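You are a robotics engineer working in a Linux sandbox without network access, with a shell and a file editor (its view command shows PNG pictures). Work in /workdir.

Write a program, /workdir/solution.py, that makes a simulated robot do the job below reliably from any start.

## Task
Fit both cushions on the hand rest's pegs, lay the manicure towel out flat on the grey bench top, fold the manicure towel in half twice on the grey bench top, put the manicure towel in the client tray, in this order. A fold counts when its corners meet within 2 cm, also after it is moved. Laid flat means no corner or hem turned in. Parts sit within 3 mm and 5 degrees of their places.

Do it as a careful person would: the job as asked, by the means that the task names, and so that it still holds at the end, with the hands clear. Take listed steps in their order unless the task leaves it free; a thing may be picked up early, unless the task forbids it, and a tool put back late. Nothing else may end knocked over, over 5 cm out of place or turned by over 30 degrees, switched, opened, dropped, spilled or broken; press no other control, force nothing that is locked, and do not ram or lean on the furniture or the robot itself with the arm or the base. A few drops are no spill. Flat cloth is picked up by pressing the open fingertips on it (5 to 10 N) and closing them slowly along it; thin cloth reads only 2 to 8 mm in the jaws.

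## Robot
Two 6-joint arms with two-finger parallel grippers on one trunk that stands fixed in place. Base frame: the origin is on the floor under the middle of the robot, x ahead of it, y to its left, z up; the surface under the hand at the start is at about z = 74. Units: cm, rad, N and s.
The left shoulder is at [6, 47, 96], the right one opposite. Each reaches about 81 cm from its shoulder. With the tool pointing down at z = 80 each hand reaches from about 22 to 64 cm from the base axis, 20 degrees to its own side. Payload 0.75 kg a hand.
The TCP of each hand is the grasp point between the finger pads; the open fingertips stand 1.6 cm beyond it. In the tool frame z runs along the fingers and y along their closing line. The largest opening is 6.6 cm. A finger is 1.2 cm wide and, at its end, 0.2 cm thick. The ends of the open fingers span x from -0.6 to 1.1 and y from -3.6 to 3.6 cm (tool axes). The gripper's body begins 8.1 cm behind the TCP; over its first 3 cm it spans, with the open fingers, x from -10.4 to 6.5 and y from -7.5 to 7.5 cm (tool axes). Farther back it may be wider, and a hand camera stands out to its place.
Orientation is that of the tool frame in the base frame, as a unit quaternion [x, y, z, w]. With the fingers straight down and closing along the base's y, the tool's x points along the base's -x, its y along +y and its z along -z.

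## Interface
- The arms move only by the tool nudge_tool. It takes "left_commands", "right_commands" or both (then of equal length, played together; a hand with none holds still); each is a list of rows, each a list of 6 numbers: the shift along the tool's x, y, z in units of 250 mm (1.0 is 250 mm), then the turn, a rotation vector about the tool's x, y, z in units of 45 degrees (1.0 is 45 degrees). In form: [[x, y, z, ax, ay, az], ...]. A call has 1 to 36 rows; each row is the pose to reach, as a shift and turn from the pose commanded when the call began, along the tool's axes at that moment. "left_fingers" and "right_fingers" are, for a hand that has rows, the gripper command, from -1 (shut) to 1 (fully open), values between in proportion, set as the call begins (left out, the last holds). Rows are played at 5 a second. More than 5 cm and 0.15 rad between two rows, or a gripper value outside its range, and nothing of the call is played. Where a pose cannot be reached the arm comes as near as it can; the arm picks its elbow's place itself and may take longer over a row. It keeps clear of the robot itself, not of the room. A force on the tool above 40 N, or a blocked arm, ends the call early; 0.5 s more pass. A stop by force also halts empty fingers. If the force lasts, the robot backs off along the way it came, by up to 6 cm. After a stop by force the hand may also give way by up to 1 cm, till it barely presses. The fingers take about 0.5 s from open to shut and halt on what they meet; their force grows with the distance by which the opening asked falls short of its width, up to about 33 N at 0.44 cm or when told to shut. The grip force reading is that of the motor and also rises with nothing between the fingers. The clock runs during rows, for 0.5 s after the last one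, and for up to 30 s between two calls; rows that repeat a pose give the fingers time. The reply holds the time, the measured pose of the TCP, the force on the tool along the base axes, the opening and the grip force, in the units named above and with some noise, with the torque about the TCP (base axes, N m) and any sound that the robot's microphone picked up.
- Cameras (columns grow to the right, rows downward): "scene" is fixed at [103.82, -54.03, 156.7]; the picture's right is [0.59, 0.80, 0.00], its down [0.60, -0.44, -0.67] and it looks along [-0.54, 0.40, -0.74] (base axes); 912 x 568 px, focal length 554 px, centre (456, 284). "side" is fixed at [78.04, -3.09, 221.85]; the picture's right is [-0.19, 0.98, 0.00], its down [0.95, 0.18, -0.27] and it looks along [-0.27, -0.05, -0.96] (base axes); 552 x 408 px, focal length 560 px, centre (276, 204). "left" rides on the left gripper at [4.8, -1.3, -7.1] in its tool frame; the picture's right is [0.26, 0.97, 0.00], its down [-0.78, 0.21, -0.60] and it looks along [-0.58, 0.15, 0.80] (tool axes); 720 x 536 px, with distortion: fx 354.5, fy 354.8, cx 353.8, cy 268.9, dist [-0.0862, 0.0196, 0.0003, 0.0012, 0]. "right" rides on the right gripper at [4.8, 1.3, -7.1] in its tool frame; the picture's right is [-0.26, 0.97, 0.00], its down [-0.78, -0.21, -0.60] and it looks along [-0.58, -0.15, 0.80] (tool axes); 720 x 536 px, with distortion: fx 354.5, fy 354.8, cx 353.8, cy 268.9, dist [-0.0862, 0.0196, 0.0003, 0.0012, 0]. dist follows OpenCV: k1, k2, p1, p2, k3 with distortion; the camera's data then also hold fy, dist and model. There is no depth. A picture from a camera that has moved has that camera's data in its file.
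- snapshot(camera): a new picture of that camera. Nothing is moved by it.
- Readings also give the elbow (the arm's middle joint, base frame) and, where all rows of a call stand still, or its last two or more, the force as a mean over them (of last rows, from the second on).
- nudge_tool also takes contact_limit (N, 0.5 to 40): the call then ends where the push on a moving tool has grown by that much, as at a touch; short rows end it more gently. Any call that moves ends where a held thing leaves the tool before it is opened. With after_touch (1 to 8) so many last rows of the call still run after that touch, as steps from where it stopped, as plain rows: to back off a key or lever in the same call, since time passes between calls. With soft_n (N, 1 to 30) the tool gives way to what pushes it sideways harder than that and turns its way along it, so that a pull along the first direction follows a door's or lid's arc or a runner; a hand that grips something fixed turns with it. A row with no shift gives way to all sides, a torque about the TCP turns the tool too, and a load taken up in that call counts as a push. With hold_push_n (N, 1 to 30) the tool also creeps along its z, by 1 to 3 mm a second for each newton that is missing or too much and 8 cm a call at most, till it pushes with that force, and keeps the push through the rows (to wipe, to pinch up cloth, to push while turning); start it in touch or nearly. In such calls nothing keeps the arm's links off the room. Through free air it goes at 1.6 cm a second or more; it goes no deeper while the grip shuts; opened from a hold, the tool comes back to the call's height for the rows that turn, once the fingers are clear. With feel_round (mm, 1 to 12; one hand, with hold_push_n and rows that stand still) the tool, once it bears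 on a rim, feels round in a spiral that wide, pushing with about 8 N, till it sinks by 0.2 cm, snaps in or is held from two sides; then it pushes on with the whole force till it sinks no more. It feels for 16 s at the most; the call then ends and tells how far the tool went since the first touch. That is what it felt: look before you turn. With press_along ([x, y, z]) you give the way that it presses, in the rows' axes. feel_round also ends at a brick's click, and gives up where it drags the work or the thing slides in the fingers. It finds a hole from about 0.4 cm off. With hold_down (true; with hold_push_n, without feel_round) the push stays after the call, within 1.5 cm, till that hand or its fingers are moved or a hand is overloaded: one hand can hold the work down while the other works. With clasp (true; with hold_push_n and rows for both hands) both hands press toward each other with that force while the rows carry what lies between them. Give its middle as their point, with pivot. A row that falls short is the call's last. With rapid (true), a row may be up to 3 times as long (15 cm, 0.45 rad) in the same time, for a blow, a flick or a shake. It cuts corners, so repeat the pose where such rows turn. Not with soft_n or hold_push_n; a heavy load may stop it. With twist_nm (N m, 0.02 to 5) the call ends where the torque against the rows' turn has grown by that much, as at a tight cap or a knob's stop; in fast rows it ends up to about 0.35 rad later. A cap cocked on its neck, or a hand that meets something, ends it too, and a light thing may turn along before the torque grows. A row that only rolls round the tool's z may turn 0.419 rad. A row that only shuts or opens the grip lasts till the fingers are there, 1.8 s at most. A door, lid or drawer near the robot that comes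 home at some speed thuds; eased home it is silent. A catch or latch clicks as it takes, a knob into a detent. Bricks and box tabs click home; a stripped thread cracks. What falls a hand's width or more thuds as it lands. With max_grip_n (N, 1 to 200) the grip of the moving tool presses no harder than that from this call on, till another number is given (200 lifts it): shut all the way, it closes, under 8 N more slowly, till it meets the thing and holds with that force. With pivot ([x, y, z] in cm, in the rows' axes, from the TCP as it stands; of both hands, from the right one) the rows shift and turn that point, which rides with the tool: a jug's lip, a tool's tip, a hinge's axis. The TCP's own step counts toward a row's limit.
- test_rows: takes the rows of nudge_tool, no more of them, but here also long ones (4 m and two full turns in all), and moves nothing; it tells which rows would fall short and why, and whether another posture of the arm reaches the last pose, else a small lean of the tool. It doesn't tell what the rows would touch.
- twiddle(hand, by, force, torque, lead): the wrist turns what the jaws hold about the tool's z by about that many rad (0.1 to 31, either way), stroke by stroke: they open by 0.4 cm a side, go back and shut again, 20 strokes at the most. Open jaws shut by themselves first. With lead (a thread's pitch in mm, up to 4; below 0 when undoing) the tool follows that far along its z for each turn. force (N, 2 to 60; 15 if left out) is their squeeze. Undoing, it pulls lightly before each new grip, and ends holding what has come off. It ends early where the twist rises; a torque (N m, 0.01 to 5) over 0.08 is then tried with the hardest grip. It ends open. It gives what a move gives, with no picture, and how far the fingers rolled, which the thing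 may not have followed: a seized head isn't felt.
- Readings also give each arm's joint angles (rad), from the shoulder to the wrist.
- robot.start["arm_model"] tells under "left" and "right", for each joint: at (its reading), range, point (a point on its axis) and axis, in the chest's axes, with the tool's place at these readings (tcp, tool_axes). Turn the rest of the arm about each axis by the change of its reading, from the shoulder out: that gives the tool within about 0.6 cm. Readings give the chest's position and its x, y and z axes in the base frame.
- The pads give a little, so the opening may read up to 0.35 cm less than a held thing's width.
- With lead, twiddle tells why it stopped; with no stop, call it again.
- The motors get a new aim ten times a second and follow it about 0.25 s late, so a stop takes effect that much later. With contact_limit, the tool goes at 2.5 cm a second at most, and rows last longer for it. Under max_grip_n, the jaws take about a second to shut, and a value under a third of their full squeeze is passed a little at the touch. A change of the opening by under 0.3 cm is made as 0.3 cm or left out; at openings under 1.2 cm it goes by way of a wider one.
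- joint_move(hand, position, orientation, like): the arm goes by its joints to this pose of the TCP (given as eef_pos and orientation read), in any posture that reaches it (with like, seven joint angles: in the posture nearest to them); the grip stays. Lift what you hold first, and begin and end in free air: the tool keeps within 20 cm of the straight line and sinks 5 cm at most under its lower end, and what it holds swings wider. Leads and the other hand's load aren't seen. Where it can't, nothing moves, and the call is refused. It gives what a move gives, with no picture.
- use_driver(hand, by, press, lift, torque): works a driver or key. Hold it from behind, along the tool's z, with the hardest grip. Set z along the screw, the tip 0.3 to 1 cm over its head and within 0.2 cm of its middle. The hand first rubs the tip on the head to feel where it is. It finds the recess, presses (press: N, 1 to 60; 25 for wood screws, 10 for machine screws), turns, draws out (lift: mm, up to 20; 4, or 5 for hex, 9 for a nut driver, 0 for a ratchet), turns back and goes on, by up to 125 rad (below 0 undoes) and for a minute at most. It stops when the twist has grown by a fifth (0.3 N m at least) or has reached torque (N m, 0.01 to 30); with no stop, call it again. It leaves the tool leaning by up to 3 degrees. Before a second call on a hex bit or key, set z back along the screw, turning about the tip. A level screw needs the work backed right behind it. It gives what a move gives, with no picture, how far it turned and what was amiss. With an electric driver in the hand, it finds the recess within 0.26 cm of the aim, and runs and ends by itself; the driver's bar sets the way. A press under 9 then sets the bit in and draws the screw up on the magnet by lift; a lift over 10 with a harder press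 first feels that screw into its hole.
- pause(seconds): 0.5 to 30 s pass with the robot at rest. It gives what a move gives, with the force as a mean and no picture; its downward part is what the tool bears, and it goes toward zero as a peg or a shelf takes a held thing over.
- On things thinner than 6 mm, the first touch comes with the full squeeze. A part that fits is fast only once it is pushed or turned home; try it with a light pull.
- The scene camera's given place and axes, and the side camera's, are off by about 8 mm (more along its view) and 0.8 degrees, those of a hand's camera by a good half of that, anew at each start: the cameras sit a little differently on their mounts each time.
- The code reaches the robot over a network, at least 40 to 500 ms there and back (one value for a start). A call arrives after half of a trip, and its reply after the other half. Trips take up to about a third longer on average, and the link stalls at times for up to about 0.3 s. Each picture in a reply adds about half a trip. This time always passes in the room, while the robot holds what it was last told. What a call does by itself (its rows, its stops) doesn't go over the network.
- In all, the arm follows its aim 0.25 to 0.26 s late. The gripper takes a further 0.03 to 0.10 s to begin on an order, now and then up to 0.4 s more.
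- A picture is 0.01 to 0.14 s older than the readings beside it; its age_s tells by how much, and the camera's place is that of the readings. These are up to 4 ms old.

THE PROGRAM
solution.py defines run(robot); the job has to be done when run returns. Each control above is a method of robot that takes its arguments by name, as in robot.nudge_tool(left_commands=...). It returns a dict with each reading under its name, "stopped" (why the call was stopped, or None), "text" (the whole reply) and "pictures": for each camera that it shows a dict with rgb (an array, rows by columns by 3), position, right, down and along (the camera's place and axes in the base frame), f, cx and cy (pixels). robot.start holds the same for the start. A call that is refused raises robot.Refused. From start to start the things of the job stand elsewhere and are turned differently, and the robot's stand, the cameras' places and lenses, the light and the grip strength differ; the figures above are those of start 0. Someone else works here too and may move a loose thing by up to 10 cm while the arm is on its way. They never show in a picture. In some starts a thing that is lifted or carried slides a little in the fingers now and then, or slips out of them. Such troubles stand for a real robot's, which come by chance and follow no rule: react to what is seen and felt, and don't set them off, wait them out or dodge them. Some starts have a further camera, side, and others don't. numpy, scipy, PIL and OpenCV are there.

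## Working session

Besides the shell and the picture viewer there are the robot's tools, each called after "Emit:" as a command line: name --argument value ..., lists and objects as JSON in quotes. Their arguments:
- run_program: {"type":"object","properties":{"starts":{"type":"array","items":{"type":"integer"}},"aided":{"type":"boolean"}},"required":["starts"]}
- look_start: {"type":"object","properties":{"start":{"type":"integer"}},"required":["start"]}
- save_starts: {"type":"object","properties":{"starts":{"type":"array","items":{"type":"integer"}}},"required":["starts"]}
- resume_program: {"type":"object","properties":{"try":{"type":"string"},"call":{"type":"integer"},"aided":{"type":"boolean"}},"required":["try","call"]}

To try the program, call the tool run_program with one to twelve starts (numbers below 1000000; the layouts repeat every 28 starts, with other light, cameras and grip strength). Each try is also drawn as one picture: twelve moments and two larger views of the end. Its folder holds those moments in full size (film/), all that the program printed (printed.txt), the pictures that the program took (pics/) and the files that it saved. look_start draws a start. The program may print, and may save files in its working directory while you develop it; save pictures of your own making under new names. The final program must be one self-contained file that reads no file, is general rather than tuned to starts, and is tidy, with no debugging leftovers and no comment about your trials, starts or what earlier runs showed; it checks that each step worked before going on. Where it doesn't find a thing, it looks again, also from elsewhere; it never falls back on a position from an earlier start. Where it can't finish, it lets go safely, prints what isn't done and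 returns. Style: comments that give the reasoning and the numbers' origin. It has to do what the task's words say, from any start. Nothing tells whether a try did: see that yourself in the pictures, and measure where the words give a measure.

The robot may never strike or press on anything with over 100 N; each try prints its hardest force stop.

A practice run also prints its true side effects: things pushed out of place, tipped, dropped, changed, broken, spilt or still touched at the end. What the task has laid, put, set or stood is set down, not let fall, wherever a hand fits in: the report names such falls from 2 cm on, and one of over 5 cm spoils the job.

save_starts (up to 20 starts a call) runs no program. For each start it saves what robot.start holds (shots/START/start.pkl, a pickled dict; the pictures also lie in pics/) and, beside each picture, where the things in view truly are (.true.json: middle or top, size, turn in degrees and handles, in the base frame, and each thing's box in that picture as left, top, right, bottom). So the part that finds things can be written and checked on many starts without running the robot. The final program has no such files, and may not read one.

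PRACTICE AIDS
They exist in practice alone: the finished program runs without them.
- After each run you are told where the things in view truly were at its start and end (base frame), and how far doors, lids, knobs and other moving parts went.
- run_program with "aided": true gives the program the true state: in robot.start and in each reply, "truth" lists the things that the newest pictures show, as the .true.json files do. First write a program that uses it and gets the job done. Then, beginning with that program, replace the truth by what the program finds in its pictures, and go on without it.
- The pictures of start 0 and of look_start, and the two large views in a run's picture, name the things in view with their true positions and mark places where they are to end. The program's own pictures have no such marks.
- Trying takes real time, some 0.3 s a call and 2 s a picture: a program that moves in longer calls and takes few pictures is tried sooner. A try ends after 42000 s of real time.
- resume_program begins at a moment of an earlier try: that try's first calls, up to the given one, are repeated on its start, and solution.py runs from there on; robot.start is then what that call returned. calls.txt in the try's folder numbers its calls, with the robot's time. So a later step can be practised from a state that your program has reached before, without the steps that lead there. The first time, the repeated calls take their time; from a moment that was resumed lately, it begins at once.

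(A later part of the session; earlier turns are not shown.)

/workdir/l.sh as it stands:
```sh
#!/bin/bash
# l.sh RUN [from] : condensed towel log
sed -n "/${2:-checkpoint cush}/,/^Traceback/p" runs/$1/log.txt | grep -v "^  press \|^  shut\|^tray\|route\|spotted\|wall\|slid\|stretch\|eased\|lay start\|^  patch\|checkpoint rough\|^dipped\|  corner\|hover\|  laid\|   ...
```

View /workdir/v/a.png

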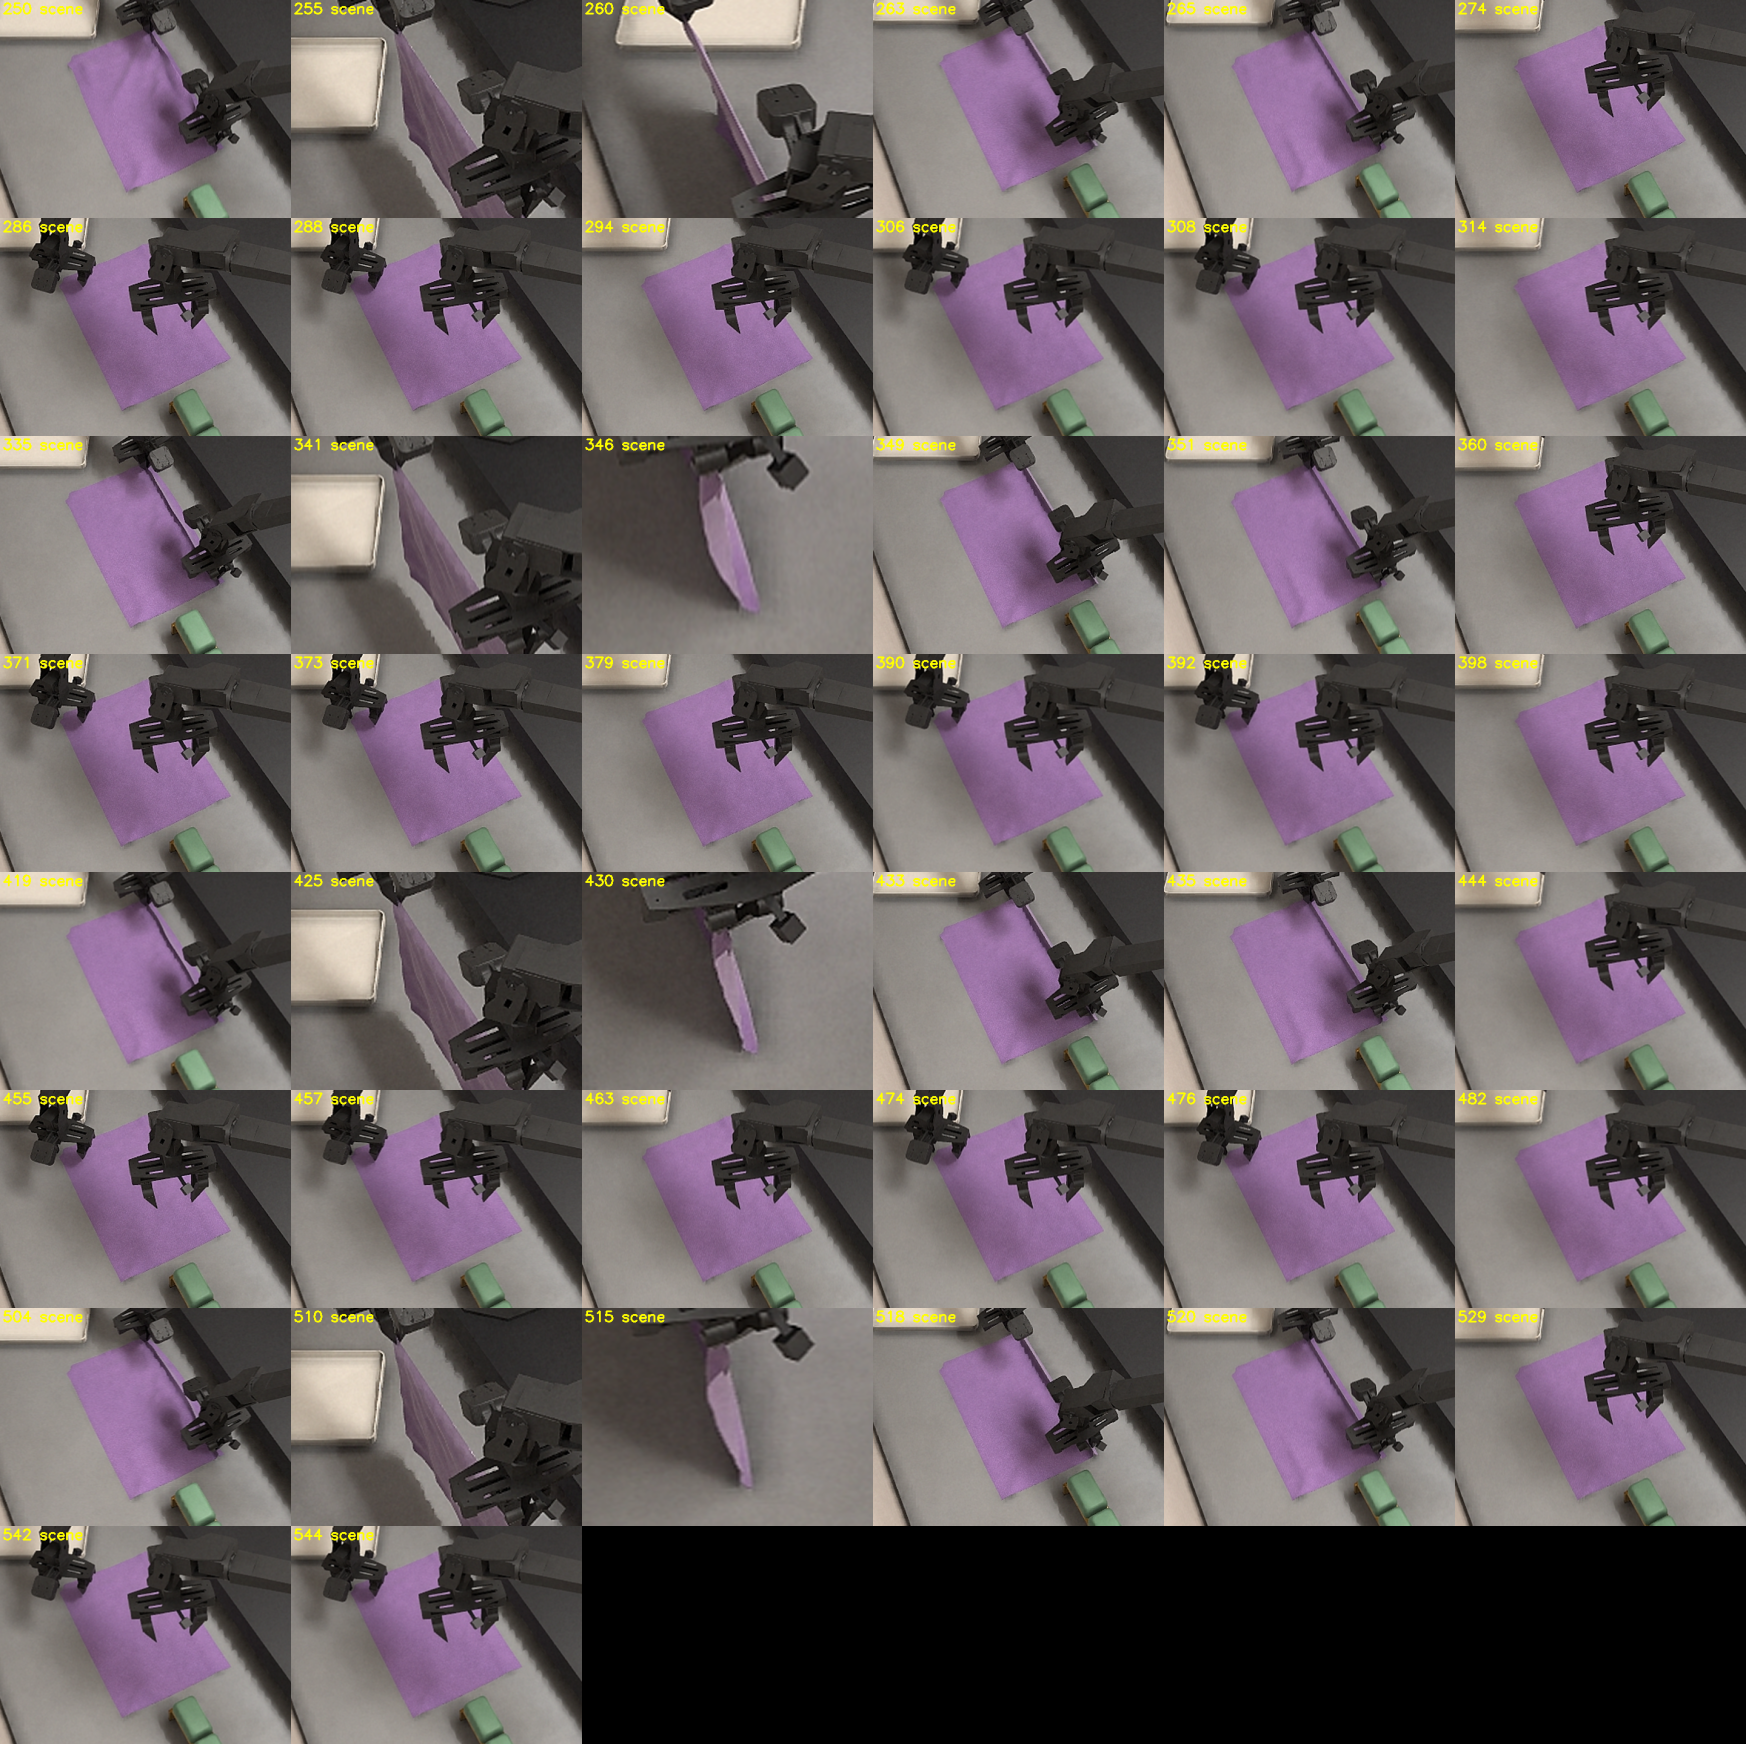

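```bash
cd /workdir && ./l.sh 079_start1 "checkpoint cush" 160; echo; ./l.sh 079_start4 "checkpoint cush" 160 | sed '/checkpoint flat/,$d';  grep "lay start" runs/079_start{14,10,28,4}/log.txt | cut -c10-150 | sed 's/ w[0-9]* jaws/ j/'
```

```text
== checkpoint cush call 95
heap right [ 38. -20.]
fetched n118 t205 j 6.60 6.53 | (32.5 9.1 0.2) (27.7 0.9 1.0) (40.8 5.7 0.1) (33.5 9.8 0.1) open 0.2 top 6.9 D 1.22 13.98 9.54 8.37 8.97 10.66
heap left [34.  9.]
hang 23.3 n137 t241 j 0.40 6.53 | (34.7 -1.8 25.2) (30.4 -9.5 12.9) (40.4 -12.8 10.1) (35.6 -5.3 22.6) open 0.14 top 36.2 D 4.45 10.90 15.14 15.35 19.53 11.78
dip 0 [41.07 -3.87] 23.3
 tip left [43.07  2.15] -62
hang 38.7 n176 t319 j 0.26 6.57 | (28.4 -7.2 11.9) (34.3 -3.6 33.2) (32.7 -5.0 51.6) (33.8 -11.7 18.6) open 0.12 top 52.7
dip 1 [28.65  1.53] 38.7
 tip right [27.78  2.34] -110
== checkpoint diag call 192
  up 36.8 n199 t363 j 0.26 0.26 | (34.4 -28.7 36.8) (36.2 -9.6 21.1) (34.1 7.6 37.4) (34.4 -28.9 36.5) open 0.2 top 37.9 D 0.36 23.79 24.79 36.51 36.31 24.76
  flaps scene [(([15.04,  1.49]), 4)]
== checkpoint M call 209
upper left
 tip left [43.89 -0.87] -6
adjacent n226 t415 j 0.20 0.26 | (27.6 -19.7 1.2) (41.8 -1.7 2.6) (28.1 17.8 1.5) (27.5 -19.9 0.8) open 0.34 top 2.7 D 0.46 23.86 22.97 37.71 37.50 23.22
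  up 33.2 n237 t432 j 0.20 0.26 | (34.2 -26.8 36.7) (36.2 6.7 36.8) (39.2 1.9 14.5) (34.3 -26.9 36.3) open 0.22 top 37.5 D 0.42 23.01 33.56 36.45 36.63 33.66
sheet None n252 t459 j 6.57 6.60 | (44.6 -28.1 0.7) (51.3 4.6 0.1) (40.8 5.6 0.1) (44.9 -26.6 0.1) open 0.35 top 3.8 D 1.64 10.55 33.38 32.46 33.92 31.85
  hem 32.9 False
  pinched n271 t493 j 0.30 1.12 | (45.7 -28.3 0.2) (48.7 5.1 0.1) (38.1 4.7 0.1) (45.5 -27.4 0.1) open 0.28 top 3.7 D 0.93 10.61 33.53 32.94 33.86 32.66
  up 37.2 n280 t508 j 0.30 1.02 | (32.4 -21.8 21.2) (38.8 0.8 30.7) (34.0 9.4 34.7) (29.8 -27.2 35.2) open 0.2 top 38.8
sheet None n295 t531 j 6.57 6.57 | (40.3 -25.1 1.1) (48.6 -2.0 0.1) (48.8 5.3 0.9) (42.3 -30.8 1.7) open 0.34 top 3.5
  hem 36.5 False
OVER the towel is out of reach
over n296 t531 j 6.57 6.57 | (40.3 -25.1 1.1) (48.6 -2.0 0.1) (48.8 5.3 0.9) (42.3 -30.8 1.7) open 0.34 top 3.5
Traceback (most recent call last):

== checkpoint cush call 132
heap right [ 37. -17.]
fetched n154 t234 j 6.60 6.57 | (38.6 12.2 0.1) (34.0 1.3 1.3) (47.5 -4.3 0.1) (39.3 11.6 2.1) open 0.25 top 6.4 D 2.20 14.66 11.89 18.00 18.75 11.61
heap left [37.  9.]
hang 26.7 n173 t269 j 0.36 6.57 | (43.6 -5.8 30.1) (40.3 -7.6 17.3) (38.8 -9.7 7.1) (43.2 -3.9 25.6) open 0.11 top 37.4 D 4.90 10.52 13.34 19.88 23.82 9.54
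dip 0 [37.13  0.73] 26.7
 tip left [37.17  4.29] -95
hang 38.7 n224 t369 j 0.30 6.57 | (42.5 -10.4 9.9) (44.5 -6.8 32.6) (38.5 -5.2 47.5) (35.5 -3.5 17.8) open 0.1 top 52.4
dip 1 [39.14 -6.34] 38.7
 tip right [39.47 -4.94] -71
== checkpoint diag call 239
  up 43.0 n248 t414 j 0.30 0.24 | (39.0 -39.5 39.2) (40.4 -8.6 16.9) (38.0 7.7 34.4) (39.4 -23.9 16.8) open 0.19 top 39.2
  flaps scene [(([18.88,  8.18]), 27), (([18.65, -8.17]), -28)]
== checkpoint M call 258
  hem right [-4.66 -0.26] 124 0.006 0.96
  hem left [-4.66 -0.26] -120 0.015 0.19
upper left
 tip left [50.48 -0.23] 12
adjacent n274 t465 j 0.24 0.24 | (32.2 -30.4 3.6) (49.7 -0.6 0.1) (31.4 16.2 0.1) (50.6 -15.4 0.1) open 0.55 top 3.6
  up 32.2 n280 t476 j 0.21 0.24 | (41.6 -33.2 38.6) (39.2 0.3 33.9) (42.7 2.6 17.7) (41.3 -30.2 11.3) open 0.18 top 38.6
sheet None n295 t501 j 6.60 6.54 | (55.7 -36.1 1.1) (53.0 0.4 0.1) (33.1 2.3 0.1) (28.8 -36.0 0.1) open 0.88 top 3.1
  hem 38.9 False
  pinched n314 t534 j 0.18 0.24 | (53.4 -37.7 0.4) (53.3 1.8 0.6) (30.9 2.8 0.1) (29.9 -36.1 0.1) open 0.9 top 2.8
  up 39.0 n322 t547 j 0.18 0.24 | (41.6 -34.4 16.4) (37.3 3.6 20.3) (38.0 2.5 30.1) (38.8 -36.7 32.4) open 0.13 top 38.1
sheet None n337 t568 j 6.57 6.54 | (34.2 -35.8 0.3) (39.1 3.0 0.1) (48.5 0.9 0.6) (50.2 -38.1 0.3) open 0.72 top 1.8
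  hem 39.2 True
  pinched n358 t602 j 0.27 0.24 | (36.6 -36.2 0.1) (41.0 2.9 0.1) (47.3 1.0 0.5) (48.4 -38.0 0.3) open 0.62 top 1.9
  up n363 t611 j 0.24 0.24 | (42.1 -35.4 26.4) (42.0 4.2 26.2) (44.3 4.5 6.0) (42.9 -34.7 5.3) open 0.09 top 29.8
sheet [] n382 t640 j 6.60 6.60 | (30.0 -35.5 0.1) (29.5 4.1 0.1) (56.9 4.4 0.6) (57.5 -34.9 0.1) open 1.0 top 0.7
start14/log.txt:  lay start n185 t285 j 0.22 0.28 | (55.9 -27.8 25.5) (56.7 4.7 4.2) (57.4 18.2 21.6) (56.6 -14.3 3.3) open 0.17 top 
start14/log.txt:  lay start n217 t338 j 0.23 0.22 | (22.5 -25.0 0.1) (21.9 13.6 2.6) (24.4 12.6 21.7) (24.2 -24.8 21.4) open 0.14 to
start14/log.txt:  lay start n260 t402 j 0.24 0.24 | (55.7 -24.4 20.8) (55.8 14.8 20.1) (55.8 15.7 0.2) (55.8 -21.8 0.1) open 0.1 top
start14/log.txt:  lay start n346 t522 j 0.24 0.24 | (54.8 -24.3 20.0) (55.7 14.9 19.8) (55.6 15.5 0.1) (55.4 -22.2 0.1) open 0.1 top
start14/log.txt:  lay start n430 t641 j 0.24 0.26 | (55.0 -24.2 19.8) (55.6 15.1 19.9) (56.1 15.6 0.1) (55.1 -22.1 0.1) open 0.1 top
start14/log.txt:  lay start n515 t762 j 0.24 0.24 | (54.8 -23.9 19.8) (56.0 15.5 20.1) (57.0 16.0 0.1) (54.7 -21.6 0.1) open 0.1 top
start10/log.txt:  lay start n182 t279 j 0.29 0.27 | (57.5 -23.0 24.0) (55.7 3.1 5.0) (56.7 16.5 24.9) (56.1 -13.0 2.2) open 0.16 top 
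start10/log.txt:  lay start n215 t332 j 0.24 0.27 | (23.7 -20.1 24.2) (26.5 12.0 23.1) (25.0 14.1 2.8) (22.9 -22.7 0.2) open 0.15 to
start10/log.txt:  lay start n255 t391 j 0.22 0.26 | (57.3 -22.1 0.1) (58.5 15.4 0.4) (56.3 15.8 20.2) (58.0 -23.4 19.8) open 0.12 to
start10/log.txt:  lay start n301 t452 j 0.24 0.26 | (54.3 -23.9 1.4) (53.1 15.6 1.1) (52.5 15.8 1.1) (54.2 -23.7 1.2) open 0.07 top 
start10/log.txt:  lay start n344 t516 j 0.34 0.34 | (46.1 13.3 0.6) (46.3 14.1 1.9) (44.5 13.0 0.2) (45.7 13.1 0.1) open 0.07 top 19
start28/log.txt:  lay start n189 t275 j 0.25 0.30 | (66.3 -30.0 24.5) (69.2 2.0 3.9) (65.8 18.0 22.8) (70.8 -15.5 4.9) open 0.18 top 
start28/log.txt:  lay start n220 t328 j 0.24 0.23 | (32.4 -27.6 2.7) (32.7 9.7 0.7) (35.7 11.7 24.8) (35.4 -24.9 21.9) open 0.17 top
start28/log.txt:  lay start n260 t389 j 0.24 0.23 | (67.1 -25.0 18.4) (68.0 13.5 19.5) (70.5 13.2 0.1) (70.3 -25.9 2.0) open 0.13 to
start28/log.txt:  lay start n301 t447 j 0.26 0.24 | (53.9 -25.5 1.4) (55.0 13.9 0.6) (55.6 14.1 0.6) (55.9 -25.6 1.1) open 0.07 top 
start28/log.txt:  lay start n344 t513 j 0.26 0.29 | (46.3 13.9 0.1) (48.1 15.2 2.2) (48.8 15.6 2.1) (46.6 11.5 0.1) open 0.08 top 19
start4/log.txt:  lay start n253 t425 j 0.30 0.24 | (61.0 -38.8 25.6) (62.5 -7.3 4.3) (60.7 6.8 21.6) (61.9 -23.6 3.0) open 0.22 top 
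start4/log.txt:  lay start n285 t485 j 0.21 0.24 | (30.6 -34.4 25.8) (28.0 -0.2 20.7) (30.6 1.5 4.2) (27.4 -32.6 -0.4) open 0.19 top
start4/log.txt:  lay start n327 t557 j 0.18 0.24 | (28.7 -36.7 2.2) (27.5 2.4 5.4) (27.3 1.4 17.1) (27.9 -38.1 19.6) open 0.12 top 2
start4/log.txt:  lay start n368 t621 j 0.24 0.24 | (62.3 -35.6 20.2) (62.1 3.4 18.9) (65.9 2.9 0.1) (64.1 -34.9 0.1) open 0.1 top 23
start4/log.txt:  lay start n409 t686 j 0.21 0.24 | (53.4 -35.4 1.1) (53.6 4.0 0.7) (54.8 4.2 1.2) (54.2 -35.4 1.0) open 0.09 top 14.
start4/log.txt:  lay start n458 t765 j 0.36 0.48 | (45.1 10.7 0.2) (44.4 13.6 0.1) (45.7 14.4 1.4) (44.9 10.5 0.2) open 0.06 top 20.
```

```bash
cd /workdir && grep -h "^  press " runs/07[89]_*/log.txt | sed 's/.*press //' | awk '{for(i=1;i<=NF;i++){if($i=="level")l=$(i+1); if($i=="roll")r=$(i+1); if($i=="lean")n=$(i+1)}; print $1,l,r,n}' | python3 -c "
import sys,numpy as np
d=[l.split() for l in sys.stdin]
for h in('left','right'):
    a=np.array([[float(x) for x in r[1:]] for r in d if r[0]==h]); print(h,len(a),np.histogram(a[:,0],[-3,-2.25,-1.5,-1,-.5,0,.5,1,1.5,1.95,3])[0],'roll-level',np.std(a[:,1]-a[:,0]).round(2))
"; for r in runs/07[6-9]_*; do echo $r $(grep -A12 "checkpoint diag" $r/log.txt | grep "^  up" | head -3| awk '{print $2}'); done; grep "^  press " runs/079_start28/log.txt | cut -c1-100
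```

```text
left 69 [ 2  3  4  7 11 32  7  1  1  1] roll-level 0.27
right 54 [ 0  0  2 13 21 11  6  1  0  0] roll-level 0.29
runs/076_start7
runs/077_start1 n264
runs/077_start26 n220
runs/077_start5 n393
runs/078_start0 45.1
runs/078_start26 46.3
runs/078_start5 41.2
runs/079_start1 36.8
runs/079_start10 42.3
runs/079_start14 42.9
runs/079_start28 43.0
runs/079_start4 43.0
runs/079_start7 42.3
  press left [-0.23 -0.02  0.77] level -2.3 roll -2.5 head -53 lean 30
  press left [-0.01 -0.04  0.31] level 0.2 roll -0.1 head -95 lean 0
  press right [0.12 0.07 0.54] level -0.7 roll -0.9 head -266 lean 35
  press right [-0.08 -0.07  0.42] level -0.9 roll -1.0 head -195 lean 10
  press left [-0.02 -0.    0.3 ] level 0.2 roll 0.0 head -92 lean 0
  press right [-0.17  0.    0.3 ] level -0.2 roll -0.5 head -263 lean 0
  press left [ 0.06 -0.02  0.3 ] level 0.4 roll 0.3 head -93 lean 0
  press right [-0.22  0.05  0.25] level -0.2 roll 0.0 head 89 lean 0
  press left [ 0.18 -0.2   0.72] level 2.0 roll 2.2 head -180 lean 25
  press right [0.   0.01 0.58] level 0.4 roll 0.5 head 0 lean 15
  press right [-0.09 -0.09  0.08] level -1.5 roll -1.5 head 47 lean 0
```

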